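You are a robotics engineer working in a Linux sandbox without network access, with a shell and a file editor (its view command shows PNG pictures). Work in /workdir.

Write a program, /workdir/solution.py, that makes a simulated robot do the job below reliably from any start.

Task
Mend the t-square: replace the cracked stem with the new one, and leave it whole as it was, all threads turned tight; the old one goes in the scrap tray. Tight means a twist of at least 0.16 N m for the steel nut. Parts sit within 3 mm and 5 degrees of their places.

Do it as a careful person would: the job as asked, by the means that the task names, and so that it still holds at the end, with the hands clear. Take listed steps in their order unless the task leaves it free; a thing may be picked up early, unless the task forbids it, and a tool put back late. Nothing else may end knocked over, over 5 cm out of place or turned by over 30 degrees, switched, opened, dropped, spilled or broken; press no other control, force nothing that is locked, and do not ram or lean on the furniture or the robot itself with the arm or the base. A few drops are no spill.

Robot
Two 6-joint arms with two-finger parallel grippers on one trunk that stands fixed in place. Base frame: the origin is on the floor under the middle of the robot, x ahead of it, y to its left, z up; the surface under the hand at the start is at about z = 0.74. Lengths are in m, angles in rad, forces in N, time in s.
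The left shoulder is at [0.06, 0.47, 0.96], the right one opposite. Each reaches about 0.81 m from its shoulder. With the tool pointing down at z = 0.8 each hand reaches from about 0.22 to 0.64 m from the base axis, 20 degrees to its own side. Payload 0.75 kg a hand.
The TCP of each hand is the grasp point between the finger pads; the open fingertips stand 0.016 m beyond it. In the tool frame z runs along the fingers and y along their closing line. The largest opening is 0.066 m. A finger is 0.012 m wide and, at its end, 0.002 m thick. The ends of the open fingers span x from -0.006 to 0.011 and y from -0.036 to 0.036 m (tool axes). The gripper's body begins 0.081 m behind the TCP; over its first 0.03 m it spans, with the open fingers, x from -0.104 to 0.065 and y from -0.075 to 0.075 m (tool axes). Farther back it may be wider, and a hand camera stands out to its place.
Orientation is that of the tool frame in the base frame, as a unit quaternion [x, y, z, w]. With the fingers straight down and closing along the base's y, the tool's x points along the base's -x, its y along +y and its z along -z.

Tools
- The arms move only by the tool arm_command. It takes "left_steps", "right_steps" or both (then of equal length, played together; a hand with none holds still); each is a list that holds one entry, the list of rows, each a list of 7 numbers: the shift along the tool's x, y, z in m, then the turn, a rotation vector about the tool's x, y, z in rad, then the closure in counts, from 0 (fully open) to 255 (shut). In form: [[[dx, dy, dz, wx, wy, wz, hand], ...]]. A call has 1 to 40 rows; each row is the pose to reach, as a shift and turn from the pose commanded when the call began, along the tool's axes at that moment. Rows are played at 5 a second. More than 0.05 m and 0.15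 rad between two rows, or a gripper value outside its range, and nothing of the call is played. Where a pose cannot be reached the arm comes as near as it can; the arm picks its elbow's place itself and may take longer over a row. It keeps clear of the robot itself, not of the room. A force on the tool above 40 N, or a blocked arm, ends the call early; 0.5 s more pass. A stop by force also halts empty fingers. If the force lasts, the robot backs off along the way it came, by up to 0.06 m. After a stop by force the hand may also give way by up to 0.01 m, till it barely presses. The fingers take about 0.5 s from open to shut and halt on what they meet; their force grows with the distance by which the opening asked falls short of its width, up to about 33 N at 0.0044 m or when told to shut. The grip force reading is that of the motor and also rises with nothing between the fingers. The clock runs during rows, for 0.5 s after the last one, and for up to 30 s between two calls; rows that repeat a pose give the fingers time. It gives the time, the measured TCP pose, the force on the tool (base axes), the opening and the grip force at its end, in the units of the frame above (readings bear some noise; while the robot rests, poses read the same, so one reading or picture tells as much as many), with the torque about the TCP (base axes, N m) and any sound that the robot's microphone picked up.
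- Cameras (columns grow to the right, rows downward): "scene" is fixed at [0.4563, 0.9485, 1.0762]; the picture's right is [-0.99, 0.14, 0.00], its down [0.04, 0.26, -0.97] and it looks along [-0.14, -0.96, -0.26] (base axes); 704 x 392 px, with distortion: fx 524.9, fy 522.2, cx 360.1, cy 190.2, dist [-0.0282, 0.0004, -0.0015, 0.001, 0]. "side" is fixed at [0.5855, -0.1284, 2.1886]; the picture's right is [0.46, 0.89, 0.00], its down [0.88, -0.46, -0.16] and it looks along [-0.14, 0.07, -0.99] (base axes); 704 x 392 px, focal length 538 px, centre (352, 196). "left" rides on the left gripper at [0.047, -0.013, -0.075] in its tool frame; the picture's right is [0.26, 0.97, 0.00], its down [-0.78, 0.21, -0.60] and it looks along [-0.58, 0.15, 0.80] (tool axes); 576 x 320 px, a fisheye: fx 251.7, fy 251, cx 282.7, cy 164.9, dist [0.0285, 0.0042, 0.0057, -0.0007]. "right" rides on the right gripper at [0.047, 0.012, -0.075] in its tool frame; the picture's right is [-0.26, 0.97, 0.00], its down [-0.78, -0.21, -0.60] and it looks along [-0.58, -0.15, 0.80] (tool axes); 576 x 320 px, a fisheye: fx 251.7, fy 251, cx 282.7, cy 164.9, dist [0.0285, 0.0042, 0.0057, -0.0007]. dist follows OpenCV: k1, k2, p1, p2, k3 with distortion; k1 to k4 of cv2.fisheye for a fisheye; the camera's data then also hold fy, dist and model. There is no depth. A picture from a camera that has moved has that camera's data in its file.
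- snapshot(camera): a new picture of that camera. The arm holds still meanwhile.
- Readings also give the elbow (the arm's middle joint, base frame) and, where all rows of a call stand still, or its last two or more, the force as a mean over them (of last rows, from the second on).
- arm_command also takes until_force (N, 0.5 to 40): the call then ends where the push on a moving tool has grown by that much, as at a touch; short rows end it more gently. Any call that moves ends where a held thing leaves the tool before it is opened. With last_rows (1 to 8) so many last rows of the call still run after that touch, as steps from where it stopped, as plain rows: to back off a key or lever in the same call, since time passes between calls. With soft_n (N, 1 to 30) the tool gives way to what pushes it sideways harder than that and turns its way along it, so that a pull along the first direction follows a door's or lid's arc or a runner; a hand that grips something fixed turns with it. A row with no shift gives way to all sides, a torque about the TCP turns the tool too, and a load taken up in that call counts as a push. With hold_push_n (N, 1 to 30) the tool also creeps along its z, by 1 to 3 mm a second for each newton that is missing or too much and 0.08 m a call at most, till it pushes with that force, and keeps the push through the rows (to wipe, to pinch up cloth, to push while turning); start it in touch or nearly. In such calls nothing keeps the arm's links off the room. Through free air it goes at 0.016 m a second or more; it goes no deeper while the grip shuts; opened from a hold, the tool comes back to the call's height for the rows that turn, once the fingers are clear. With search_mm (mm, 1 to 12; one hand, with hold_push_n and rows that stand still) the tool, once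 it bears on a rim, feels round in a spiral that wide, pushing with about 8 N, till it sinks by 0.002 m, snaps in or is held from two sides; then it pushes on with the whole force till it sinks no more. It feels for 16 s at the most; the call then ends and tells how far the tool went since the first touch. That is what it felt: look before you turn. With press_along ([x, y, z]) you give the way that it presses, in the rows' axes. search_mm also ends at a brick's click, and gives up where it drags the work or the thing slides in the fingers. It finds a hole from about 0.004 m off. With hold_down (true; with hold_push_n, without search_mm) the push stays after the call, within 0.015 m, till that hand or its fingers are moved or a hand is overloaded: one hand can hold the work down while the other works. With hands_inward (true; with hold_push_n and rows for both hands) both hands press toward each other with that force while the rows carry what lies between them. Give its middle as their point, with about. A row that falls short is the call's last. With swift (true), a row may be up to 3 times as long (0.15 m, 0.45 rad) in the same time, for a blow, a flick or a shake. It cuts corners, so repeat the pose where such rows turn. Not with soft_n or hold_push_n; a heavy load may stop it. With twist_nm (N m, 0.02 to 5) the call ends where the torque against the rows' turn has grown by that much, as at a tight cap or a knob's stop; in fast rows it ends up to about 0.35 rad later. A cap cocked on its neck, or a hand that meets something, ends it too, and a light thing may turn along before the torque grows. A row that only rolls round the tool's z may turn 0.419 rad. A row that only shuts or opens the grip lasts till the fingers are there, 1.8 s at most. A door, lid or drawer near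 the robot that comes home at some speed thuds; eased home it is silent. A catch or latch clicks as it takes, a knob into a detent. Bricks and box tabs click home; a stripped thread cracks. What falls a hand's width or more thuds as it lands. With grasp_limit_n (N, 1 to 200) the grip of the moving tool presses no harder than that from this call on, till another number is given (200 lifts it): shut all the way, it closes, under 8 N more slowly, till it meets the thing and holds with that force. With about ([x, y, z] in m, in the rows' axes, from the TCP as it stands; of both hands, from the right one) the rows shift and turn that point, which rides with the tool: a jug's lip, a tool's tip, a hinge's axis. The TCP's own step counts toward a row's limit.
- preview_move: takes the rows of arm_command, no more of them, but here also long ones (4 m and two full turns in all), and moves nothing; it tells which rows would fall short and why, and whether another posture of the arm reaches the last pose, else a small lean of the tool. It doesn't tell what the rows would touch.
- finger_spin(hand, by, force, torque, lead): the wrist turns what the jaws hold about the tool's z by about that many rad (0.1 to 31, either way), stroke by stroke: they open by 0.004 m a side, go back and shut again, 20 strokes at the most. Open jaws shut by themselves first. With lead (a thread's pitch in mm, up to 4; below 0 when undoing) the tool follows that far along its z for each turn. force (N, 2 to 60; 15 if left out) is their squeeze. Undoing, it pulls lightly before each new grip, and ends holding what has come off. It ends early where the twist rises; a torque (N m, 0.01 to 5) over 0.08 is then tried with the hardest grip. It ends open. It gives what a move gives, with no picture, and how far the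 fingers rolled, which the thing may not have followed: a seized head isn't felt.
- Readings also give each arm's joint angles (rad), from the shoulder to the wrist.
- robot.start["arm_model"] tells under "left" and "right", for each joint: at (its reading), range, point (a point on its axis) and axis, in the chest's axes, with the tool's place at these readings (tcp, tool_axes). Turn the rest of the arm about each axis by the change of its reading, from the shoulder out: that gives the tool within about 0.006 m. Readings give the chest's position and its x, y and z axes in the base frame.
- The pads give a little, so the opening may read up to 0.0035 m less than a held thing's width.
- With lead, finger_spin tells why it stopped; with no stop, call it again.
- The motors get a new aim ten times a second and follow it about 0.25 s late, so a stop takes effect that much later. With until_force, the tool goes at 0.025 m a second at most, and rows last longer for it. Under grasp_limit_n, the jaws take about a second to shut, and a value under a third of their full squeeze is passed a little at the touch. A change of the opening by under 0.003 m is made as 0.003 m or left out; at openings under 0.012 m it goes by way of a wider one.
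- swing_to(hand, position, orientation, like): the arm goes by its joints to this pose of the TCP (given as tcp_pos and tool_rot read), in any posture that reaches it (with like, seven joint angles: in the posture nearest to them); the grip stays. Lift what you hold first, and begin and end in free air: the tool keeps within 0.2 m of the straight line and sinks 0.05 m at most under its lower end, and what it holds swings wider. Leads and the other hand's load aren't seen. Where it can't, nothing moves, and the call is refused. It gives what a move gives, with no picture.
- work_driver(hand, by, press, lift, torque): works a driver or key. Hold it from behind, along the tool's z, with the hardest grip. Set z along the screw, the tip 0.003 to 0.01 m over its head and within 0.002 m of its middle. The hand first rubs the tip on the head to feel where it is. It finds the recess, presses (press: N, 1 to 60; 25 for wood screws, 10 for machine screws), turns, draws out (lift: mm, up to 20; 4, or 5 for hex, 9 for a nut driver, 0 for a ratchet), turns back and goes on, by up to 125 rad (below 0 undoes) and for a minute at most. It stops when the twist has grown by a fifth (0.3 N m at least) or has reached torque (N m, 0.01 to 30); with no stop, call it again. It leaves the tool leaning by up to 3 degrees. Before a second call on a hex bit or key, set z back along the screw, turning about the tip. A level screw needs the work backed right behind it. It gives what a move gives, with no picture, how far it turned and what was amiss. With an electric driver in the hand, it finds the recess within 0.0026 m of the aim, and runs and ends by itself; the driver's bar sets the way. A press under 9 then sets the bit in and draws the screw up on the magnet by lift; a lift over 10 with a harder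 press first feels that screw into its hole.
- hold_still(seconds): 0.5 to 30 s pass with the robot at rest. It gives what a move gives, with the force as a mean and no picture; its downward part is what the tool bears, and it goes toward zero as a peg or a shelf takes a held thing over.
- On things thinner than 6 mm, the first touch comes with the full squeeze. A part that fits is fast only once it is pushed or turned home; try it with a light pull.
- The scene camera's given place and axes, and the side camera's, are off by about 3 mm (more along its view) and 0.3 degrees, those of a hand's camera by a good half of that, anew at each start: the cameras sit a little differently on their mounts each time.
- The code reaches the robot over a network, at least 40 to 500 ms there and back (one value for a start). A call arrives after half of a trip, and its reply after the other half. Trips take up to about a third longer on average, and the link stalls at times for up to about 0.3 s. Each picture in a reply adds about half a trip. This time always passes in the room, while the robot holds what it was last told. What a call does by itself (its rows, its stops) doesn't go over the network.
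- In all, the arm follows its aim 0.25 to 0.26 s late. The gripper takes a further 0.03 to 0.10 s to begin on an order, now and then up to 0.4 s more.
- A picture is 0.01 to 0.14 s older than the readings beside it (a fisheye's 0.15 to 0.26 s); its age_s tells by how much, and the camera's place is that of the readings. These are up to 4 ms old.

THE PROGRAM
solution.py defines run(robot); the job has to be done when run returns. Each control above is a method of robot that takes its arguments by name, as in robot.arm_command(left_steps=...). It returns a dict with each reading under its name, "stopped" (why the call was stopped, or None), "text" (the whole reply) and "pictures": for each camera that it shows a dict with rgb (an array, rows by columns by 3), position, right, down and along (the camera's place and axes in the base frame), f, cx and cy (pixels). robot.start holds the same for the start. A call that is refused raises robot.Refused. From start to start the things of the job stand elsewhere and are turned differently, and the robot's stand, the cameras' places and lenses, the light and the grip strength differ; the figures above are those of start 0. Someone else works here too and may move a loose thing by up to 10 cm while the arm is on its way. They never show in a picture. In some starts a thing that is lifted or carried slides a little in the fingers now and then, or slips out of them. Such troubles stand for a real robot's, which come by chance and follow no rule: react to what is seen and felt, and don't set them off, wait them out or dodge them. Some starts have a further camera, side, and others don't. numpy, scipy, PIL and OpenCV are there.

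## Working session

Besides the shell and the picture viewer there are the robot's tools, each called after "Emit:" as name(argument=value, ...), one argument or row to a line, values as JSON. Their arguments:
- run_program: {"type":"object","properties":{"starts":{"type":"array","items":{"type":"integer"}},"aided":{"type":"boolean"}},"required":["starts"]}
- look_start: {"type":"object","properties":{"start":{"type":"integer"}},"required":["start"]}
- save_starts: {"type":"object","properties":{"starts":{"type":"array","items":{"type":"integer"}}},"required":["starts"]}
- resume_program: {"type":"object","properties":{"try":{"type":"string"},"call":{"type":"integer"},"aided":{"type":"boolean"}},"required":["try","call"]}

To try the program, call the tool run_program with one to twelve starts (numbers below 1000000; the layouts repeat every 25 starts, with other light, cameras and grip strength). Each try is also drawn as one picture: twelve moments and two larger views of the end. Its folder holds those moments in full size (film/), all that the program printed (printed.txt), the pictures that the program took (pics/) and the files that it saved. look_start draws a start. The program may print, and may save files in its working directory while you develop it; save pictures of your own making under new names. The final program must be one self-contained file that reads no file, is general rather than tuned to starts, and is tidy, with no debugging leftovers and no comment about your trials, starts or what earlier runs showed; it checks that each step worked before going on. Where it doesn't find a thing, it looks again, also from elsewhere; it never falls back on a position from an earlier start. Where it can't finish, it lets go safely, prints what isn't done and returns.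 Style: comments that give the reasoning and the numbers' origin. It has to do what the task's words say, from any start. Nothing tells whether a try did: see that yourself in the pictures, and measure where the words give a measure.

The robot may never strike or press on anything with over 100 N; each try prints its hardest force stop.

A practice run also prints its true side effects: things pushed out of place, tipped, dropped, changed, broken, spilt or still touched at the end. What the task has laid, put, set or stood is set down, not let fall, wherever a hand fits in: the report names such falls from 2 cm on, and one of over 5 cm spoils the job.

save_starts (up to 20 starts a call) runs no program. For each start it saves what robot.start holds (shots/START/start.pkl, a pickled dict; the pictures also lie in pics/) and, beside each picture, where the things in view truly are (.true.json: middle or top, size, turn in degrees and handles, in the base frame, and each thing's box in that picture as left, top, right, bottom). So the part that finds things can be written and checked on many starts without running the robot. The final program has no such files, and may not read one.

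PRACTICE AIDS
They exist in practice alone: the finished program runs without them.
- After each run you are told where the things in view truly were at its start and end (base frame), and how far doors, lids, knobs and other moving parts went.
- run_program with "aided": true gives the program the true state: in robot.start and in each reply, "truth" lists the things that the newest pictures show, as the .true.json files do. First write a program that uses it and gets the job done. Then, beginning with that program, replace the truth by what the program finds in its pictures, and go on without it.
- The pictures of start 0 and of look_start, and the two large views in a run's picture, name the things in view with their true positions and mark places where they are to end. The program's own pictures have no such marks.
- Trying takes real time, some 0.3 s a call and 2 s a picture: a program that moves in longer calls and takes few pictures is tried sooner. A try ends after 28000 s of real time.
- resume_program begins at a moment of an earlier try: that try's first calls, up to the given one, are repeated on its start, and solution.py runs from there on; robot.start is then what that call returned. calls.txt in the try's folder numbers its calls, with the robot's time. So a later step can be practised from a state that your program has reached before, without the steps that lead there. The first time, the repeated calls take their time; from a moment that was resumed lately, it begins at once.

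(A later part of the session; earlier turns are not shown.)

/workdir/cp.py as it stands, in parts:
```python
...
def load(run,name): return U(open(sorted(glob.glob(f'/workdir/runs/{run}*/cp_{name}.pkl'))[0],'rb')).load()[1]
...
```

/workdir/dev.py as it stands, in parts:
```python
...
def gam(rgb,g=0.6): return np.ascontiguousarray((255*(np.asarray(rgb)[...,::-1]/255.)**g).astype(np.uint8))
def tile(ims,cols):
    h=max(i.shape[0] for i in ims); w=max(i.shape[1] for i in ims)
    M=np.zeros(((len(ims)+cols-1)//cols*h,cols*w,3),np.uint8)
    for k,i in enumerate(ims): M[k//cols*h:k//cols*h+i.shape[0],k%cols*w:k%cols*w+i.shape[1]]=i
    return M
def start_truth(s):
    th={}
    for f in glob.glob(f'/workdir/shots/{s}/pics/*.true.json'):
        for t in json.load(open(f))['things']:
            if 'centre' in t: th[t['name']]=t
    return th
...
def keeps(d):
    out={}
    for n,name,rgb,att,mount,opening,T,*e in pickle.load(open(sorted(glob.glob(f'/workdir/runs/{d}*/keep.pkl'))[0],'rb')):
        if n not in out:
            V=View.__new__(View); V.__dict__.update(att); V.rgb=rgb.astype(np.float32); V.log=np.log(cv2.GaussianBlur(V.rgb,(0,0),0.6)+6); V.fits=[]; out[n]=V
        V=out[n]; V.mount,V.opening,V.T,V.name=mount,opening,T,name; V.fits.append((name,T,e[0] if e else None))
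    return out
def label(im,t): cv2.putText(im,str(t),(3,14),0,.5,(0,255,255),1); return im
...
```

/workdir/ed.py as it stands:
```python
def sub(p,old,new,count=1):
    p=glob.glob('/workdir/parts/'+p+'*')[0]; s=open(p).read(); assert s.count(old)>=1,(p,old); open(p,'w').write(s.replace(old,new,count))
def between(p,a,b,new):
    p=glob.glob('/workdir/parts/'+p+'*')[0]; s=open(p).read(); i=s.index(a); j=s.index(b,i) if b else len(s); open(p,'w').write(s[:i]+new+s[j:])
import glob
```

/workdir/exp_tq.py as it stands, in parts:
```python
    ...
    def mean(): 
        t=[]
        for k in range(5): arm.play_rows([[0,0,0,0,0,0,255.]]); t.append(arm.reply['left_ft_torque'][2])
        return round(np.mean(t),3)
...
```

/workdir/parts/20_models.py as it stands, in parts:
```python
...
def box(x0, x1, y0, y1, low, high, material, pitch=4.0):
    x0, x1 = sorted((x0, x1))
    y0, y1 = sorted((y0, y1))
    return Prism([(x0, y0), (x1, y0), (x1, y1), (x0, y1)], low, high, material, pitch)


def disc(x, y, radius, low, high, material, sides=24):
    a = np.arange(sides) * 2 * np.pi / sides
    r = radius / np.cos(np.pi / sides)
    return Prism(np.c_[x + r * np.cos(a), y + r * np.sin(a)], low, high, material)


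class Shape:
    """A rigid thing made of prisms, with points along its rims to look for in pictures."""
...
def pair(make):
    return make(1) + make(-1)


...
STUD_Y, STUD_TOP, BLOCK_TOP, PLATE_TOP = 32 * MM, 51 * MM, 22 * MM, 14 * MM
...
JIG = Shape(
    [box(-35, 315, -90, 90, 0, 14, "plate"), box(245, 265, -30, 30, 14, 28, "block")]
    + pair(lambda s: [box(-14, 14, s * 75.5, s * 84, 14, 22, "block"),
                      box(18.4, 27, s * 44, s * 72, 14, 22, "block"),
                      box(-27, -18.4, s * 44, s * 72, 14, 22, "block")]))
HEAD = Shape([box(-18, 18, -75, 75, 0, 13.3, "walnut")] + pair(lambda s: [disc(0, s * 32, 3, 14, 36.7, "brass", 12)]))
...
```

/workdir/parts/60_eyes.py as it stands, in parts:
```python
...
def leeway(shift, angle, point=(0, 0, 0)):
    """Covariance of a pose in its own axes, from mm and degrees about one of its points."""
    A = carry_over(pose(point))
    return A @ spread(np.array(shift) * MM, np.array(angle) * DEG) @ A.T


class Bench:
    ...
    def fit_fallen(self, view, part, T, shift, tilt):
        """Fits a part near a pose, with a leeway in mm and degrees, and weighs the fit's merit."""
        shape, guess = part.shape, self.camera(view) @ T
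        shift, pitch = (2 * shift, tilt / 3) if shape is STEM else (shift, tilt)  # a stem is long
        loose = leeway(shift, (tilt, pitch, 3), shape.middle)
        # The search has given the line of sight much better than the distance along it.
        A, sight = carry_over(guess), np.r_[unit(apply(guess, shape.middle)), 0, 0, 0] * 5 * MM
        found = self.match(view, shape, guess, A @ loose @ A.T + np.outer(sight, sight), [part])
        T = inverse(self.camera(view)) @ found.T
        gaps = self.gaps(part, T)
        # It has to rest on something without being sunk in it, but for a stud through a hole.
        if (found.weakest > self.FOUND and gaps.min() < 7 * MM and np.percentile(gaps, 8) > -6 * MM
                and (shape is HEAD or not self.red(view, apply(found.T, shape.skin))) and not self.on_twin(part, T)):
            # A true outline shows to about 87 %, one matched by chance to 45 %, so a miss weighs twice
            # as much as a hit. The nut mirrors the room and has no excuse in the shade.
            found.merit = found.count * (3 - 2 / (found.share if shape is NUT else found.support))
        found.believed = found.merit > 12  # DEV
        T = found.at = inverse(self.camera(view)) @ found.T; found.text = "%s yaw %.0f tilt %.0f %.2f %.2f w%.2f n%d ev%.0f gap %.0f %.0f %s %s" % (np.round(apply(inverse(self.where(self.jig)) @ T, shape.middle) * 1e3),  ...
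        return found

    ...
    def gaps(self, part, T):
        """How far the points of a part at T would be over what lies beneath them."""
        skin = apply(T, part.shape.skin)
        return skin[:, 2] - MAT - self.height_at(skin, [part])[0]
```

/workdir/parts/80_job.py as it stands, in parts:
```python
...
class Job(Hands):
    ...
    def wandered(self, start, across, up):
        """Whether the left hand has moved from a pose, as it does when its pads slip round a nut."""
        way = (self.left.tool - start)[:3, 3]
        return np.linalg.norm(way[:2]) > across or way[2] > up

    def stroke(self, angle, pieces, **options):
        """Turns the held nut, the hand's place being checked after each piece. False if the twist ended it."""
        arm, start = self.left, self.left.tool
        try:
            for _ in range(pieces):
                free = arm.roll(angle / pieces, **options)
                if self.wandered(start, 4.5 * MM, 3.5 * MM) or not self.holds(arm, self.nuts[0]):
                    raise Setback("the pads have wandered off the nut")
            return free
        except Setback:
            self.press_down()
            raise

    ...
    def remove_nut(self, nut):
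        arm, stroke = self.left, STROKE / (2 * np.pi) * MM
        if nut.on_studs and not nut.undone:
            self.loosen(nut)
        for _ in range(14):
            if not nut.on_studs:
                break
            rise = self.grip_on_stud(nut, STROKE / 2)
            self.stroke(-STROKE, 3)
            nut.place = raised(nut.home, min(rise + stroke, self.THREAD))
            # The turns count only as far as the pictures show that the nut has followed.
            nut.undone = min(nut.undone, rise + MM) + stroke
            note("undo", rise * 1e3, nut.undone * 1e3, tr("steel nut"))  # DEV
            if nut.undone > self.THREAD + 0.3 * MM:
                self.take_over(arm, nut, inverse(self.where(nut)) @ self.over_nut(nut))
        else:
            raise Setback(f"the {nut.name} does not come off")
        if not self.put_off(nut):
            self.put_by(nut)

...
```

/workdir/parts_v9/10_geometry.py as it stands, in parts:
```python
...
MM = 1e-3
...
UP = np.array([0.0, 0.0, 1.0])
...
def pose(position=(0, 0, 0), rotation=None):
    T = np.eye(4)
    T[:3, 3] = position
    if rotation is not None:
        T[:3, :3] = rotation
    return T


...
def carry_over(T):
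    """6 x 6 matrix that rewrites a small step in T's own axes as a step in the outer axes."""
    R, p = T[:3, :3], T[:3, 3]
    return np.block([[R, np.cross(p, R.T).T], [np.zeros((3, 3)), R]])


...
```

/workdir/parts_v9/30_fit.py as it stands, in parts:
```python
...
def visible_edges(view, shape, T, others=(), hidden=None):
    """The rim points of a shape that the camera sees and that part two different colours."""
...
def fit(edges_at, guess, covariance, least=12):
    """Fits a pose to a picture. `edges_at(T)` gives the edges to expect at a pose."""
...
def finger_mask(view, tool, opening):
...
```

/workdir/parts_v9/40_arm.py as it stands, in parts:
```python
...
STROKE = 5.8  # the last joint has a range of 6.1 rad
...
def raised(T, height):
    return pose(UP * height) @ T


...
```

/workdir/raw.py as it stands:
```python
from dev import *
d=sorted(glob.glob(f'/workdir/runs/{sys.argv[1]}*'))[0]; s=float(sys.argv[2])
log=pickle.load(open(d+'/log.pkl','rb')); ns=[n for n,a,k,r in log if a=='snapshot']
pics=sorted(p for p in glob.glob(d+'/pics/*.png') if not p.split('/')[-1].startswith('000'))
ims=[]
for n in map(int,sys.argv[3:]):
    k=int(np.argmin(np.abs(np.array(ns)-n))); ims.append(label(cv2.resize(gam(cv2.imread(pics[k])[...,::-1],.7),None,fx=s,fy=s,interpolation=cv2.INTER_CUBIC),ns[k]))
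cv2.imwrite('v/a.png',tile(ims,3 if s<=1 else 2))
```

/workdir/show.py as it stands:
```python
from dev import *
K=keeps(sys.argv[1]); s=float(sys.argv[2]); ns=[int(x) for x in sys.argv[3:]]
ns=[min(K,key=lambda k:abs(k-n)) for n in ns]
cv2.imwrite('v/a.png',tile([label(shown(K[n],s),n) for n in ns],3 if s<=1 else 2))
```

```bash
cd /workdir && grep -v "look \|spot " runs/039_start20/notes.txt | cut -c1-230 | awk -F'[][]' '$2>=95 && $2<=260' | head -90
```

```text
[96] undo 3.5938116832771803 4.615493349664965 [('steel nut', [0.466, 0.117, 0.792], 170.0, 0), ('steel nut', [0.529, 0.123, 0.787], -85.0, 0)]
[99] see first nut 0.94 0.94 0.06 e0.93 64 [-0.16  0.05 -0.14] [ 0.   -0.02  0.  ]
[103] grip t=164.8 tcp [ 0.5  1.1 21.1] tilt [0.8 0.7] j6 -2.90 w 0.0436 F [1.4, -0.8, -2.0] Mz -0.05 g 0.1  
[104] shut -1.370503580000737 0.4947779411990094 [1.9, -2.3, 5.8] [  1.06   1.63 -13.37  13.75   6.94   2.34]
[107] undo 4.374523269345572 5.538592019597959 [('steel nut', [0.465, 0.117, 0.793], 140.0, 0), ('steel nut', [0.529, 0.123, 0.787], -85.0, 0)]
[110] see first nut 0.87 0.87 0.13 e0.86 59 [-0.19  0.04  0.36] [-0.   -0.06 -0.  ]
[113] grip t=180.7 tcp [ 0.8  0.4 21.9] tilt [0.7 0.4] j6 -2.90 w 0.0434 F [-1.5, 2.1, -1.2] Mz 0.01 g 0.1  
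[114] shut -1.040557071817716 1.363883142907918 [1.1, -0.9, 3.0] [  1.06   1.63 -13.37  13.75   6.94   2.34]
[117] undo 5.652897841140627 6.461690689530952 [('steel nut', [0.466, 0.117, 0.794], 111.0, 3), ('steel nut', [0.529, 0.123, 0.787], -85.0, 0)]
[119] see first nut 0.77 0.77 0.23 e0.77 30 [0.28 0.08 0.  ] [-0.29  0.46  0.  ]
[123] see first nut 0.93 0.93 0.07 e0.91 38 [ 0.06  0.13 -1.18] [ 0.64 -1.   -0.01]
[124] set down t=197.1 tcp [ 3.3 -1.  23.5] tilt [0.4 0.4] j6 0.12 w 0.0214 F [5.6, -6.6, -0.6] Mz 0.0 g 32.4  
[127] see first nut 0.96 0.96 0.04 e0.95 64 [ 0.48 -0.06 -0.01] [-0.   -0.02 -0.11]
[127] checkpoint s-7
[133] see second nut 0.95 0.95 0.05 e0.94 61 [-0.05  0.1   0.29] [-0.02 -0.01  0.  ]
[138] grip t=213.4 tcp [ 1.7  0.3 19.8] tilt [-0.3 -0.3] j6 -0.28 w 0.0434 F [-1.5, 0.9, 0.8] Mz 0.0 g 0.1  
[139] shut -0.011940279668859466 -0.7655434950459838 [2.0, -0.7, 6.5] [  3.39   0.89 -16.66  14.31  13.16   0.19]
[146] loosen [0.12 0.1  0.16 0.14 0.05 0.08 0.06] [('steel nut', [0.444, 0.053, 0.76], -55.0, 0), ('steel nut', [0.529, 0.123, 0.787], -59.0, 0)]
[150] see second nut 0.89 0.89 0.11 e0.88 58 [-0.06  0.11 -0.04] [-0.01 -0.   -0.  ]
[153] grip t=230.4 tcp [ 0.8  0.9 20.4] tilt [0.2 0.2] j6 -2.90 w 0.0424 F [1.7, -2.2, -0.2] Mz -0.06 g 0.1  
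[154] shut -1.4945715874577492 -0.18727157000963945 [3.2, -1.9, 5.3] [  3.54   0.9  -12.05  13.97   9.27   1.6 ]
[157] undo 0.24803116945731202 0.9230986699329929 [('steel nut', [0.444, 0.053, 0.76], -55.0, 0), ('steel nut', [0.529, 0.123, 0.788], -88.0, 0)]
[160] see second nut 1.00 1.00 0.00 e0.99 63 [-0.08  0.11 -0.11] [-0.02 -0.02 -0.  ]
[162] grip t=245.0 tcp [ 0.3  0.1 21.9] tilt [-0.3 -0.1] j6 -2.88 w 0.0428 F [2.4, -2.4, -0.8] Mz 0.02 g 0.0  
[163] shut -0.34983657577525307 1.3129425581498433 [1.9, -0.3, 2.3] [  3.54   0.9  -12.05  13.97   9.27   1.6 ]
[166] undo 1.0636703184615306 1.8461973398659859 [('steel nut', [0.444, 0.053, 0.76], -55.0, 0), ('steel nut', [0.529, 0.123, 0.789], -117.0, 0)]
[169] see second nut 0.97 0.97 0.03 e0.97 61 [-0.12  0.11 -0.04] [-0.01 -0.02 -0.  ]
[172] grip t=260.6 tcp [-0.  -0.2 21.1] tilt [-0.6  0.1] j6 -2.89 w 0.0428 F [-1.0, 1.8, -0.5] Mz -0.03 g 0.1  
[173] shut 0.7589090483023364 0.6906586522261726 [-3.1, 2.5, 0.2] [  3.54   0.9  -10.99  14.15   9.27   1.6 ]
[176] undo 1.943943257096202 2.769296009798979 [('steel nut', [0.444, 0.053, 0.76], -55.0, 0), ('steel nut', [0.53, 0.122, 0.79], -147.0, 0)]
[179] see second nut 0.98 0.98 0.02 e0.98 63 [-0.1   0.1  -0.08] [-0.02 -0.01 -0.  ]
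[185] grip t=279.5 tcp [ 1.7  0.8 21.4] tilt [-0.2  0.4] j6 -2.89 w 0.0428 F [-0.1, 0.4, -1.1] Mz 0.03 g 0.1  
[186] shut -1.8559968139507665 0.8558621996013205 [1.2, -0.6, 2.8] [  1.3    1.21 -13.62  14.46  10.62   0.72]
[194] grip t=290.5 tcp [-0.   0.1 21.7] tilt [-0.6  0.1] j6 -2.89 w 0.043 F [-1.7, 1.8, -0.4] Mz -0.02 g 0.1  
[195] shut -0.23442315475946662 1.3811736827650245 [-0.3, -0.6, -0.5] [ -0.39   1.3  -24.97  14.37  23.     0.86]
[198] undo 2.790902978196293 3.6923946797319718 [('steel nut', [0.444, 0.053, 0.76], -55.0, 0), ('steel nut', [0.53, 0.122, 0.791], -176.0, 0)]
[201] see second nut 1.00 1.00 0.00 e0.99 63 [-0.43  0.14 -0.07] [-0.02 -0.08  0.  ]
[203] grip t=305.0 tcp [-0.6  0.2 21.5] tilt [-0.5  0.1] j6 -2.89 w 0.043 F [-0.1, 0.5, -0.9] Mz -0.02 g 0.0  
[204] shut 0.02906796826002145 1.2401562159251034 [-0.6, 0.2, -0.7] [ -0.39   1.3  -24.97  14.37  23.     0.86]
[207] undo 3.646535191660215 4.615493349664965 [('steel nut', [0.444, 0.053, 0.76], -55.0, 0), ('steel nut', [0.53, 0.122, 0.792], 155.0, 0)]
[210] see second nut 0.92 0.92 0.08 e0.92 59 [-0.42  0.1   0.14] [-0.   -0.08  0.  ]
[212] grip t=319.8 tcp [ 0.5 -0.5 19.5] tilt [0.4 0. ] j6 -2.90 w 0.043 F [-1.2, 0.7, -0.9] Mz 0.02 g 0.0  
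[213] shut -0.16188443656689477 -0.05989058886446408 [-3.3, 2.8, -0.2] [ -0.39   1.3  -24.97  14.37  23.     0.86]
[216] undo 4.705835256425463 5.538592019597959 [('steel nut', [0.444, 0.053, 0.76], -55.0, 0), ('steel nut', [0.53, 0.122, 0.793], 127.0, 0)]
[219] see second nut 0.90 0.90 0.10 e0.89 61 [-0.45  0.15 -0.25] [-0.02 -0.08 -0.  ]
[222] grip t=335.4 tcp [-0.3  0.5 21.8] tilt [0.7 0.3] j6 -2.89 w 0.043 F [5.0, -3.5, -0.3] Mz -0.01 g 0.0  
[223] shut -0.9665658934913113 1.2605255423926431 [2.7, -1.7, 6.4] [ -0.39   1.3  -24.68  14.36  23.     0.86]
[231] seat head t=357.0 tcp [52.5  2.1 50.6] tilt [8.6 0.3] j6 -0.79 w 0.0 F [-5.5, 5.0, 8.9] Mz 0.03 g 24.5  
[231] [('setting j', [0.509, -0.019, 0.754], -85.0, 0), ('walnut sq', [0.498, 0.12, 0.772], -85.0, 0)]
[232] SETBACK the pads have wandered off the nut
[239] see second nut 0.95 0.95 0.05 e0.94 61 [-0.49 -0.1   0.9 ] [ 0.01 -0.08  0.  ]
[241] grip t=372.0 tcp [-0.4 -0.2 19.4] tilt [-0.2 -0.4] j6 -2.91 w 0.043 F [5.6, -4.0, -0.4] Mz 0.02 g 0.0  
[242] shut -0.14066644438698317 -1.9622152577722929 [4.5, -2.5, 5.6] [ -0.78   1.31 -20.    15.06  11.1    2.27]
[248] seat head t=387.8 tcp [52.8  4.4 50.5] tilt [8.7 0.9] j6 -0.79 w 0.0 F [1.6, 0.9, 10.4] Mz -0.01 g 25.7  
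[248] [('setting j', [0.509, -0.019, 0.754], -85.0, 0), ('walnut sq', [0.498, 0.12, 0.772], -85.0, 0)]
[249] SETBACK the pads have wandered off the nut
[256] see second nut 0.24 0.12 0.14 e0.27 8 [ 0.03  0.   -0.13] [ 0.    0.01 -0.  ]
[256] SETBACK the second nut is not where it was
```

```bash
cd /workdir && for s in 13 1 8; do echo == $s; grep "HEAD\|DISPL\|SETB" runs/039_start$s/notes.txt | cut -c1-130; done
```

```text
== 13
[266] HEAD 1.6 [-0.4   0.05 -0.8 ] [ 0.28 -0.5  -0.25]
[266] HEADTRUE True (array([-0.29,  0.53, 32.  ]), 0.0, 0)
[269] SETBACK the head is not where it was
[291] DISPLACED 0 [4.99 2.19] 4.7746482927568605
[294] HEAD 10.2 [6.22 0.42 3.21] [  0.55 -14.22   1.23]
[294] HEADTRUE False (array([ 0.7 ,  0.39, 37.  ]), 1.0, 14)
[323] HEAD 9.6 [4.76 0.25 3.26] [  0.77 -14.16   0.  ]
[323] HEADTRUE False (array([-0.29,  0.53, 36.  ]), 0.0, 15)
[353] HEAD 2.8 [1.15 0.27 0.37] [-1.36 -0.63  0.22]
[353] HEADTRUE True (array([-0.29,  0.53, 36.  ]), 0.0, 3)
[358] SETBACK the head is not where it was
[379] DISPLACED 1 [-0.21 -2.99] 0.4486392848413498
[382] HEAD 3.7 [ 1.63 -1.87 -0.78] [-1.17 -2.14  0.93]
[382] HEADTRUE True (array([-0.85, -3.43, 37.  ]), 1.0, 4)
[387] SETBACK the head is not where it was
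[409] DISPLACED 2 [3.   0.85] -2.864788975654116
[412] HEAD 1.7 [ 0.6  -0.64 -0.14] [ 0.65 -0.17 -0.53]
[412] HEADTRUE True (array([-0.29,  0.53, 36.  ]), 0.0, 3)
[415] SETBACK the head is not where it was
[441] DISPLACED 3 [-1.25 -1.56] 0.19979556231932308
[444] HEAD 11.9 [-0.54 -0.34  5.51] [-1.79 12.73  0.56]
[444] HEADTRUE False (array([ 2.68,  0.11, 40.  ]), 0.0, 13)
[478] HEAD 2.4 [ 1.21 -0.49 -0.14] [-1.29 -0.05  0.37]
[478] HEADTRUE True (array([ 0.56, -0.6 , 37.  ]), 0.0, 3)
[492] DISPLACED 4 [ 2.26 14.83] 4.49015094321967
[507] HEAD 20.2 [ 6.36 13.66  6.48] [ 0.23 -0.03  4.26]
[507] HEADTRUE False (array([ 5.62, 13.84, 40.  ]), 4.0, 0)
[539] HEAD 2.3 [ 0.91 -0.54  0.23] [-1.04  0.18  0.49]
[539] HEADTRUE True (array([-0.29,  0.53, 37.  ]), 0.0, 3)
[541] HEAD 2.5 [ 0.85 -0.43  0.36] [-1.23  0.1   0.37]
[541] HEADTRUE True (array([-0.29,  0.53, 37.  ]), 0.0, 3)
[667] SETBACK the new stem is not down on its seat
== 1
[258] HEAD 1.2 [ 0.2   0.1  -0.65] [ 0.25  0.52 -0.01]
[258] HEADTRUE True (array([ 0.7 , -0.39, 32.  ]), 0.0, 0)
[271] DISPLACED 0 [-4.99 -0.83] 4.7746482927568605
[274] HEAD 11.9 [-3.43 -0.41  6.11] [0.91 0.47 4.34]
[274] HEADTRUE False (array([-2.98, -2.93, 40.  ]), 5.0, 0)
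[306] HEAD 4.0 [ 0.35 -0.07  1.28] [-1.95  0.53 -0.04]
[306] HEADTRUE False (array([ 0.84, -1.38, 36.  ]), 0.0, 3)
[335] HEAD 1.3 [0.53 0.11 0.08] [-0.62 -0.58  0.22]
[335] HEADTRUE True (array([-0.15, -1.52, 36.  ]), 0.0, 3)
[348] DISPLACED 1 [-2.99 -0.28] 0.37218172539686645
[351] HEAD 7.7 [-1.5   0.41  2.7 ] [ 0.74 13.   -0.44]
[351] HEADTRUE False (array([ 2.82, -1.1 , 36.  ]), 0.0, 13)
[383] HEAD 1.0 [0.26 0.39 0.02] [-0.11 -0.8   0.4 ]
[383] HEADTRUE True (array([-0.15, -1.52, 37.  ]), 1.0, 4)
[397] DISPLACED 2 [-3.    1.07] -2.864788975654116
[400] HEAD 21.5 [-1.44 -1.07  5.07] [-11.32  -5.12  -0.5 ]
[400] HEADTRUE False (array([-2.41,  0.18, 40.  ]), -2.0, 0)
[430] HEAD 5.9 [ 0.67 -0.75  2.29] [-2.02 -2.84  0.49]
[430] HEADTRUE False (array([-0.01, -2.51, 37.  ]), 1.0, 4)
[462] HEAD 4.6 [0.4  0.08 1.68] [-2.17 -0.25 -0.06]
[462] HEADTRUE False (array([ 0.84, -1.38, 36.  ]), 0.0, 3)
[493] HEAD 6.0 [ 0.52 -0.07  2.33] [-2.16 -2.57  0.41]
[493] HEADTRUE False (array([-0.15, -1.52, 37.  ]), 1.0, 4)
[521] SETBACK the head does not go back between its blocks
[525] HEAD 1.6 [0.22 0.31 0.83] [-0.41  0.36  0.22]
[525] HEADTRUE True (array([ 0.84, -1.38, 37.  ]), 0.0, 3)
[539] DISPLACED 3 [0.71 1.87] -0.0213332401400997
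[542] HEAD 8.8 [-0.14  3.91  3.08] [ 3.67  0.02 -0.27]
[542] HEADTRUE False (array([ 0.42,  1.59, 37.  ]), 0.0, 3)
[572] HEAD 8.9 [ 2.62  3.07 -2.58] [ 1.84 -8.84  0.35]
[572] HEADTRUE False (array([-1.28, -0.67, 36.  ]), 0.0, 14)
[572] SETBACK the left hand cannot get at the head
[584] HEAD 8.7 [ 1.45 -0.25  4.02] [-1.41 -8.92  0.19]
[584] HEADTRUE False (array([-1.28, -0.67, 36.  ]), 0.0, 14)
[616] HEAD 2.6 [-0.92 -0.13 -1.27] [-0.19  1.44  0.64]
[616] HEADTRUE True (array([-2.27, -0.81, 36.  ]), 1.0, 14)
[630] DISPLACED 4 [14.99  0.39] 0.729275603062942
[641] HEAD 19.5 [15.03 -3.88  5.9 ] [ 0.35 -0.28  2.4 ]
[641] HEADTRUE False (array([15.54, -5.37, 40.  ]), 3.0, 0)
[668] HEAD 0.9 [-0.1  -0.06 -0.47] [ 0.25  0.11 -0.25]
[668] HEADTRUE True (array([-0.29, -0.53, 32.  ]), 0.0, 0)
[670] HEAD 1.0 [-0.09  0.06 -0.59] [ 0.08  0.39 -0.41]
[670] HEADTRUE True (array([-0.29, -0.53, 32.  ]), 0.0, 0)
== 8
[260] HEAD 1.2 [ 0.38 -0.56  0.2 ] [ 0.5  -0.35  0.17]
[260] HEADTRUE True (array([ 0.39,  1.11, 32.  ]), 0.0, 0)
[274] DISPLACED 0 [ 4.99 -0.8 ] -4.7746482927568605
[277] HEAD 14.6 [ 7.35 -1.86  5.72] [-0.18 -1.05 -4.36]
[277] HEADTRUE False (array([ 6.25, -0.52, 40.  ]), -5.0, 0)
[315] HEAD 0.9 [ 0.22 -0.57  0.27] [ 0.06 -0.23  0.28]
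[315] HEADTRUE True (array([ 0.39,  1.11, 32.  ]), 0.0, 0)
[330] DISPLACED 1 [-2.9   0.78] -1.3888219353801752
[333] HEAD 15.5 [-1.8   0.46  9.08] [ 1.19 15.98 -1.64]
[333] HEADTRUE False (array([ 2.14,  2.5 , 40.  ]), -1.0, 15)
[371] HEAD 1.2 [ 0.19 -0.45  0.8 ] [ 0.14 -0.32  0.19]
[371] HEADTRUE True (array([ 0.39,  1.11, 32.  ]), 0.0, 0)
[384] DISPLACED 2 [-3.    0.78] -2.864788975654116
[387] HEAD 9.3 [-1.98 -0.48  3.85] [ 0.61 14.58  0.23]
[387] HEADTRUE False (array([ 2.62,  1.17, 36.  ]), -1.0, 14)
[414] HEAD 0.7 [ 0.07 -0.52  0.16] [ 0.1  -0.54  0.2 ]
[414] HEADTRUE True (array([ 0.39,  1.11, 32.  ]), 0.0, 0)
[427] DISPLACED 3 [-0.41 -1.96] 0.4253289876331585
[430] HEAD 8.9 [ 0.41 -2.46  4.59] [-3.03 -0.13  0.28]
[430] HEADTRUE False (array([-0.52,  1.53, 36.  ]), 0.0, 3)
[457] HEAD 3.1 [ 2.06 -1.26 -0.15] [ 0.02 -0.27  0.5 ]
[457] HEADTRUE True (array([ 0.39,  1.11, 32.  ]), 0.0, 0)
[471] DISPLACED 4 [-15.    -0.32] -7.786109176083061
[500] HEAD 28.2 [-14.7    0.02   7.39] [-1.46 13.79 -7.96]
[500] HEADTRUE False (array([-9.46,  1.29, 40.  ]), -9.0, 15)
[529] HEAD 0.8 [ 0.18 -0.4   0.18] [ 0.24 -0.59  0.14]
[529] HEADTRUE True (array([ 0.39,  1.11, 32.  ]), 0.0, 0)
[531] HEAD 1.0 [ 0.06 -0.57  0.49] [ 0.1  -0.47  0.07]
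[531] HEADTRUE True (array([ 0.39,  1.11, 32.  ]), 0.0, 0)
```

```bash
cd /workdir && python3 - <<'EOF'
import pickle,numpy as np
log=pickle.load(open('runs/039_start20/log.pkl','rb'))
for n,a,k,r in log:
    if 220<=n<=228 or 239<=n<=246:
        t=[(x['centre'],x['yaw'],x['tilt']) for x in r.get('truth',[]) if x['name']=='steel nut' and x['centre'][0]>0.47]
        print(n,a,r.get('left_tcp_pos'),r.get('left_gripper_width'),r.get('left_force'),'j6',r['left_joint angles'][6],r['stopped'],t)
EOF
python3 raw.py 039_start20 1 219 239 256
```

```text
220 arm_command [0.5287, 0.1192, 0.8071] 0.043 [1.1, -1.4, -2.6] j6 -2.885 None [([0.53, 0.122, 0.793], 127.0, 0)]
221 arm_command [0.5287, 0.1191, 0.8078] 0.043 [2.4, -2.4, -0.6] j6 -2.885 None [([0.53, 0.122, 0.793], 127.0, 0)]
222 arm_command [0.5289, 0.1191, 0.8079] 0.043 [5.0, -3.5, -0.3] j6 -2.885 None [([0.53, 0.122, 0.793], 127.0, 0)]
223 arm_command [0.5296, 0.1192, 0.8079] 0.022 [2.7, -1.7, 6.4] j6 -2.885 None [([0.53, 0.122, 0.793], 127.0, 0)]
224 arm_command [0.5288, 0.12, 0.808] 0.022 [-4.3, 2.8, 5.8] j6 -0.96 None [([0.53, 0.122, 0.793], -122.0, 0)]
225 arm_command [0.5284, 0.1193, 0.8102] 0.022 [-9.5, 6.4, -0.4] j6 0.97 None [([0.53, 0.122, 0.795], -12.0, 1)]
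226 arm_command [0.5296, 0.1187, 0.8117] 0.022 [-3.6, 2.7, 1.2] j6 2.908 None [([0.53, 0.122, 0.797], 99.0, 2)]
227 arm_command [0.5301, 0.1184, 0.8118] 0.043 [-1.7, 2.0, -1.2] j6 2.911 None [([0.529, 0.123, 0.793], 99.0, 0)]
228 arm_command [0.5106, 0.084, 0.8315] 0.043 [6.0, -5.6, -1.6] j6 0.3 None [([0.529, 0.123, 0.793], 99.0, 0)]Traceback (most recent call last):
  File "<stdin>", line 6, in <module>
KeyError: 'left_joint angles'
```

View /workdir/v/a.png

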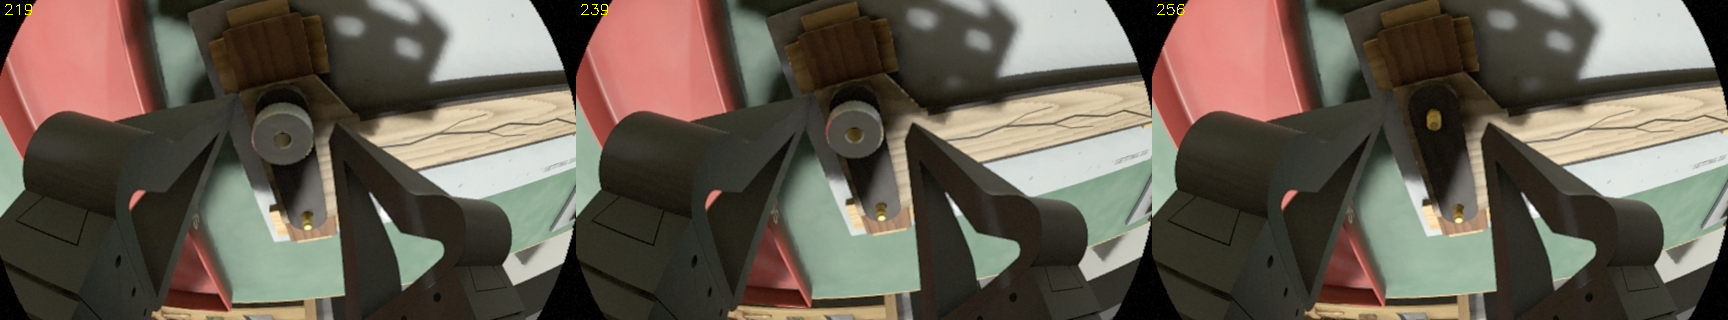

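```bash
cd /workdir && cat > /tmp/e.py <<'EOF'
from ed import *
sub('80','''    def stroke(self, angle, pieces, **options):
        """Turns the held nut, the hand's place being checked after each piece. False if the twist ended it."""
''','''    def stroke(self, angle, pieces, last=False, **options):
        """Turns the held nut, the hand's place being checked after each piece. False if the twist ended it.

        In the `last` stroke the nut comes free, and then the hand may well move off with it.
        """
''')
sub('80','''if self.wandered(start, 4.5 * MM, 3.5 * MM) or not self.holds''','''if self.wandered(start, 4.5 * MM, 3.5 * MM) and not last or not self.holds''')
sub('80','''            self.stroke(-STROKE, 3)
            nut.place = raised(nut.home, min(rise + stroke, self.THREAD))
            # The turns count only as far as the pictures show that the nut has followed.
            nut.undone = min(nut.undone, rise + MM) + stroke
''','''            # The turns count only as far as the pictures show that the nut has followed.
            undone = min(nut.undone, rise + MM) + stroke
            last = undone > self.THREAD + 0.3 * MM
            self.stroke(-STROKE, 3, last)
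            nut.place, nut.undone = raised(nut.home, min(rise + stroke, self.THREAD)), undone
''')
sub('80','''            if nut.undone > self.THREAD + 0.3 * MM:
''','''            if last:
''')
sub('60','''        if (found.weakest > self.FOUND and gaps.min()''','''        if (found.count and found.weakest > self.FOUND and gaps.min()''')
EOF
PYTHONPATH=/workdir python3 /tmp/e.py; sed -n 30,80p dev.py; python3 show.py 039_start13 1 266 269 353 358 382 387
```

```text
        if y%20==0: cv2.putText(im,str(y),(0,int((y1-y)*s)+4),0,.4,(255,0,255))
    return im
def draw(V,fs,s=1.6):
    im=cv2.resize(gam(V.rgb),None,fx=s,fy=s,interpolation=cv2.INTER_CUBIC)
    for f in (fs if isinstance(fs,list) else [fs]):
      if f.count:
        for p,ok in zip(f.edges.pixels,f.found): cv2.circle(im,tuple(((p+.5)*s*16-8).astype(int)),14,(0,255,0) if ok else (0,0,255),-1,cv2.LINE_AA,4)
    return im
def keeps(d):
    out={}
    for n,name,rgb,att,mount,opening,T,*e in pickle.load(open(sorted(glob.glob(f'/workdir/runs/{d}*/keep.pkl'))[0],'rb')):
        if n not in out:
            V=View.__new__(View); V.__dict__.update(att); V.rgb=rgb.astype(np.float32); V.log=np.log(cv2.GaussianBlur(V.rgb,(0,0),0.6)+6); V.fits=[]; out[n]=V
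        V=out[n]; V.mount,V.opening,V.T,V.name=mount,opening,T,name; V.fits.append((name,T,e[0] if e else None))
    return out
def label(im,t): cv2.putText(im,str(t),(3,14),0,.5,(0,255,255),1); return im
def shown(V,s=1.0,g=.7):
    im=cv2.resize(gam(V.rgb,g),None,fx=s,fy=s,interpolation=cv2.INTER_CUBIC)
    for k,(name,T,e) in enumerate(V.fits):
        if e is not None:
            for p,ok in zip(*e): cv2.circle(im,tuple(((p+.5)*s*16-8).astype(int)),12,[(0,255,0),(255,255,0),(255,128,0)][k%3] if ok else (0,0,255),-1,cv2.LINE_AA,4)
    return im
def note(*a): pass
def keep(*a): pass
```

View /workdir/v/a.png

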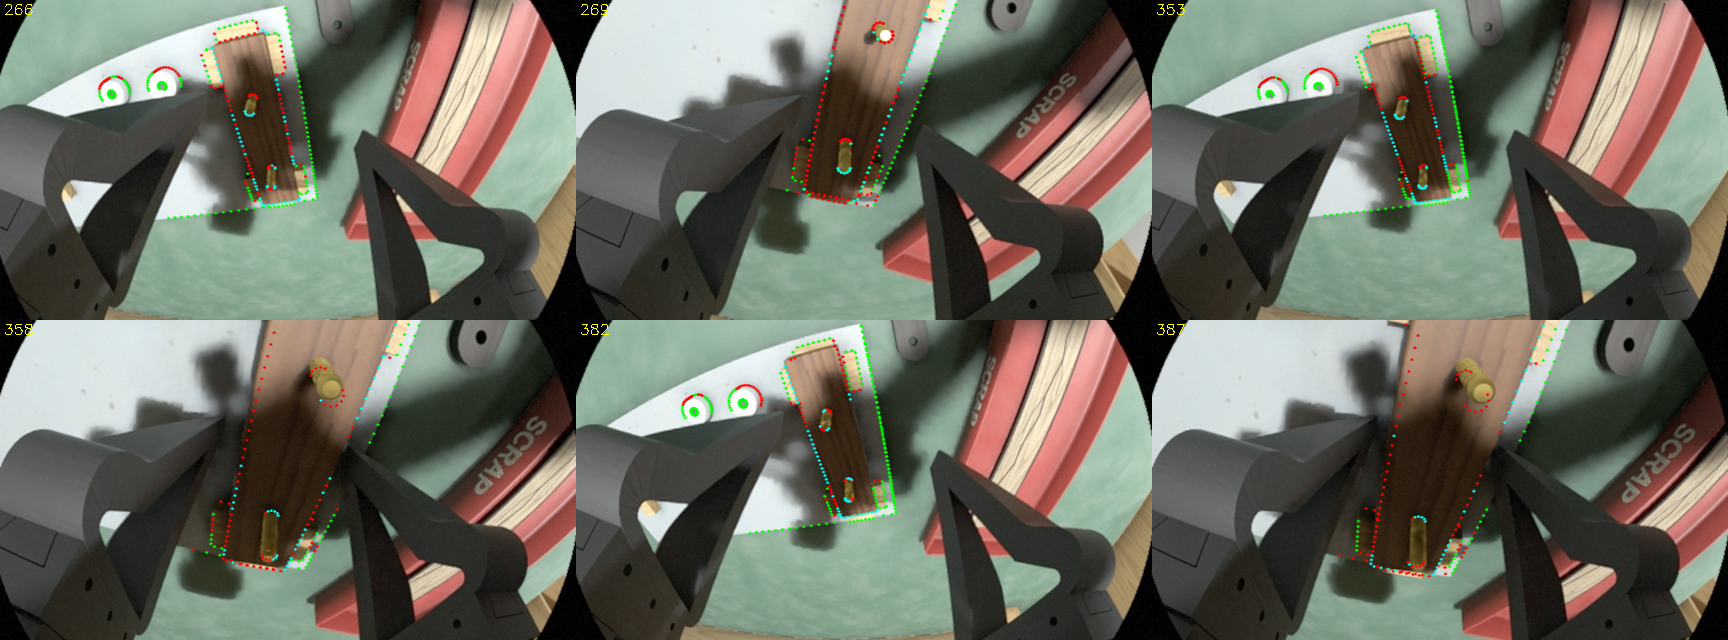

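```bash
cd /workdir && cat > /tmp/h.py <<'EOF'
from dev import *
print({k:v for k,v in start_truth(1)['walnut square head'].items() if k!='box'})
ims=[]
for run,n in (('039_start13',269),('039_start1',261),('039_start8',263),('039_start8',260)):
    K=keeps(run); n=min(K,key=lambda k:abs(k-n)); V=K[n]; T=[t for nm,t,e in V.fits if nm=='setting jig'][-1]
    s=3; im=cv2.resize(gam(V.rgb,.6),None,fx=s,fy=s,interpolation=cv2.INTER_CUBIC)
    e=visible_edges(V,HEAD,T@pose(UP*PLATE_TOP),[(JIG,T)],finger_mask(V,V.mount,V.opening))
    for p in e.pixels: cv2.circle(im,tuple(((p+.5)*s*16-8).astype(int)),14,(0,255,0),-1,cv2.LINE_AA,4)
    c=int(np.clip(e.pixels[:,0].mean()*s,230,1400)); ims.append(label(im[:720,c-230:c+230].copy(),n))
cv2.imwrite('v/a.png',tile(ims,4))
EOF
PYTHONPATH=/workdir python3 /tmp/h.py
```

```text
Traceback (most recent call last):
  File "/tmp/h.py", line 1, in <module>
    from dev import *
  File "/workdir/dev.py", line 6, in <module>
    load_parts()
    ~~~~~~~~~~^^
  File "/workdir/dev.py", line 5, in load_parts
    if f.split('/')[-1][:2]<=upto: exec(compile(open(f).read(),f,'exec'),g)
                                   ~~~~^^^^^^^^^^^^^^^^^^^^^^^^^^^^^^^^^^^^
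  File "/workdir/parts/10_geometry.py", line 13, in <module>
    import cv2
ModuleNotFoundError: No module named 'cv2'
```

View /workdir/v/a.png

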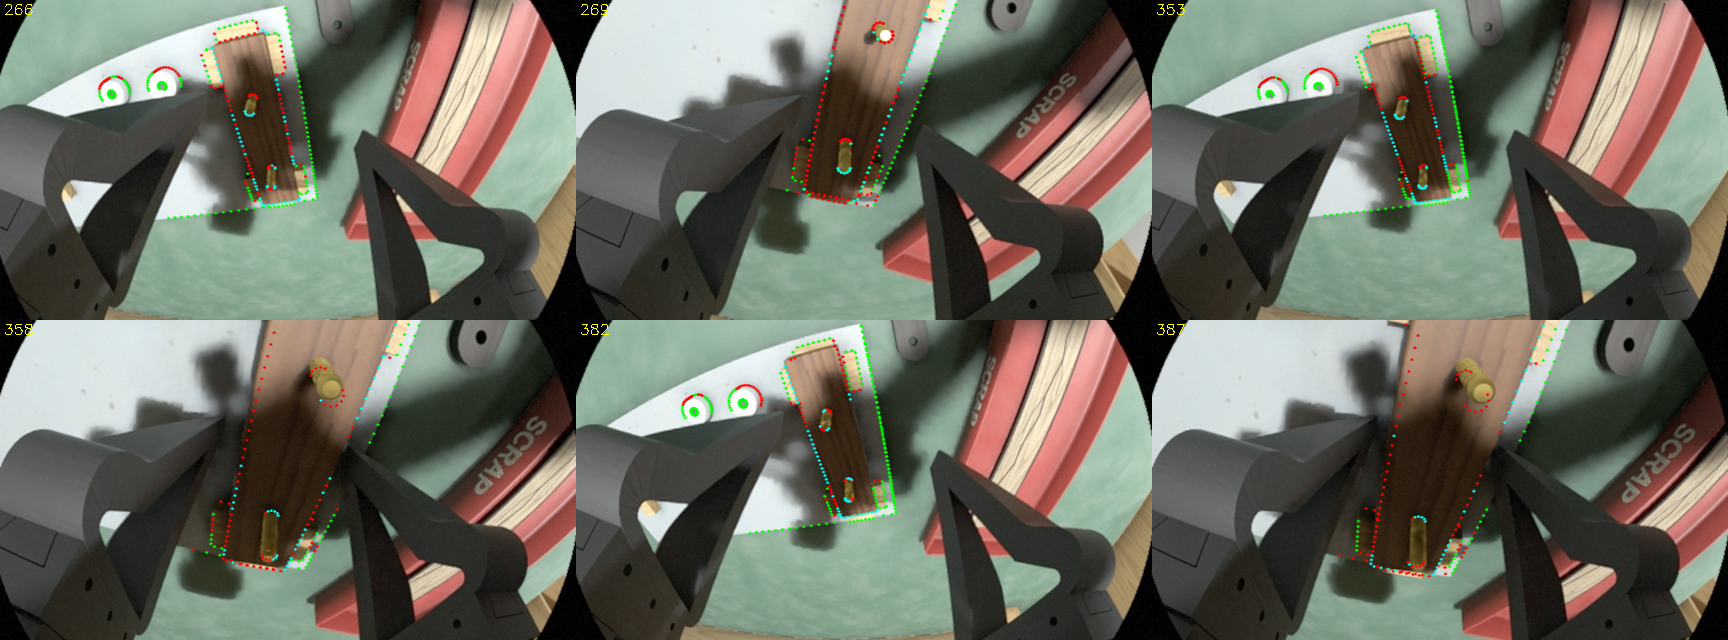

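```bash
cd /workdir && cp /tmp/h.py t_h0.py && python3 t_h0.py
```

```text
{'name': 'walnut square head', 'centre': [0.408, 0.208, 0.772], 'size': [0.036, 0.15, 0.037], 'yaw': -98.0, 'tilt': 0, 'foot_top_z': [0.754, 0.791]}
```

View /workdir/v/a.png

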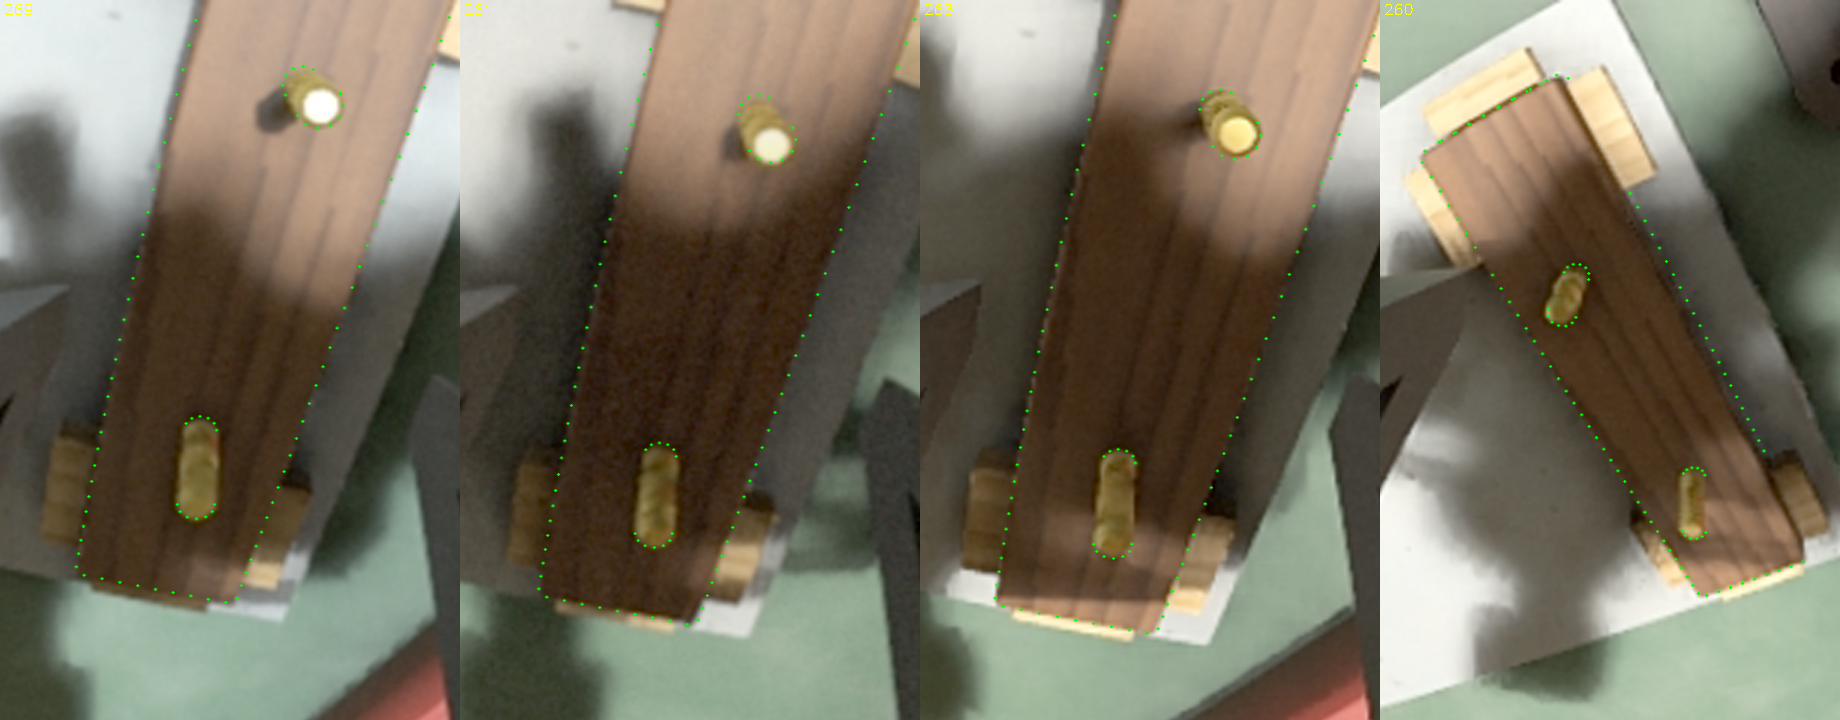

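```bash
cd /workdir && cat > t_h1.py <<'EOF'
from dev import *
import re
data=[]
for run in ('039_start13','039_start1/','039_start8'):
    K=keeps(run.rstrip('/')) if run!='039_start1/' else None
    if K is None:
        import dev; g=glob.glob; glob.glob=lambda p:g(p.replace('039_start1*','039_start1')); K=keeps('039_start1'); glob.glob=g
    txt=open(f'runs/{run}/notes.txt').read()
    true={int(m[0]):(np.array(m[1].split(','),float),float(m[2]),int(m[3])) for m in re.findall(r'\[(\d+)\] HEADTRUE \w+ \(array\(\[(.*?)\]\), (.*?), (\d+)\)',txt)}
    for n,V in K.items():
        J=[t for nm,t,e in V.fits if nm=='setting jig']; H=[t for nm,t,e in V.fits if nm=='head']
        if J and H: V.hidden=finger_mask(V,V.mount,V.opening); data.append((run,n,V,J[-1],H[-1],true.get(n)))
pickle.dump([(r,n,V.__dict__,J,H,t) for r,n,V,J,H,t in data],open('/tmp/head.pkl','wb'))
print(len(data),sum(d[5] is not None for d in data))
sub=[d for d in data if d[5] is None][::6]+[d for d in data if d[5] is not None and d[5][2]==0]
for w,l,top,sr in ((18,75,13.3,3),(17.6,75,13.3,3),(17.3,75,13.3,3),(17.6,74.6,13.3,3),(17.6,74.6,14,3),(17.6,74.6,12.6,3),(17.3,74.3,13.3,3),(17.6,74.6,13.3,2.7)):
    S=Shape([box(-w,w,-l,l,0,top,"walnut")]+pair(lambda s:[disc(0,s*32,sr,14,36.7,"brass",12)]))
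    r=[]
    for run,n,V,J,H,t in sub:
        A=carry_over(H); f=fit(lambda T:visible_edges(V,S,T,[(JIG,J)],V.hidden),H,A@leeway(1.5,(1.5,2,1),S.middle)@A.T); r.append(f.support)
    print(w,l,top,sr,'%.3f %.2f'%(np.mean(r),np.min(r)))
EOF
python3 t_h1.py
```

```text
268 41
18 75 13.3 3 0.702 0.55
17.6 75 13.3 3 0.692 0.51
17.3 75 13.3 3 0.638 0.39
17.6 74.6 13.3 3 0.697 0.52
17.6 74.6 14 3 0.700 0.56
17.6 74.6 12.6 3 0.681 0.49
17.3 74.3 13.3 3 0.649 0.43
17.6 74.6 13.3 2.7 0.697 0.51
```

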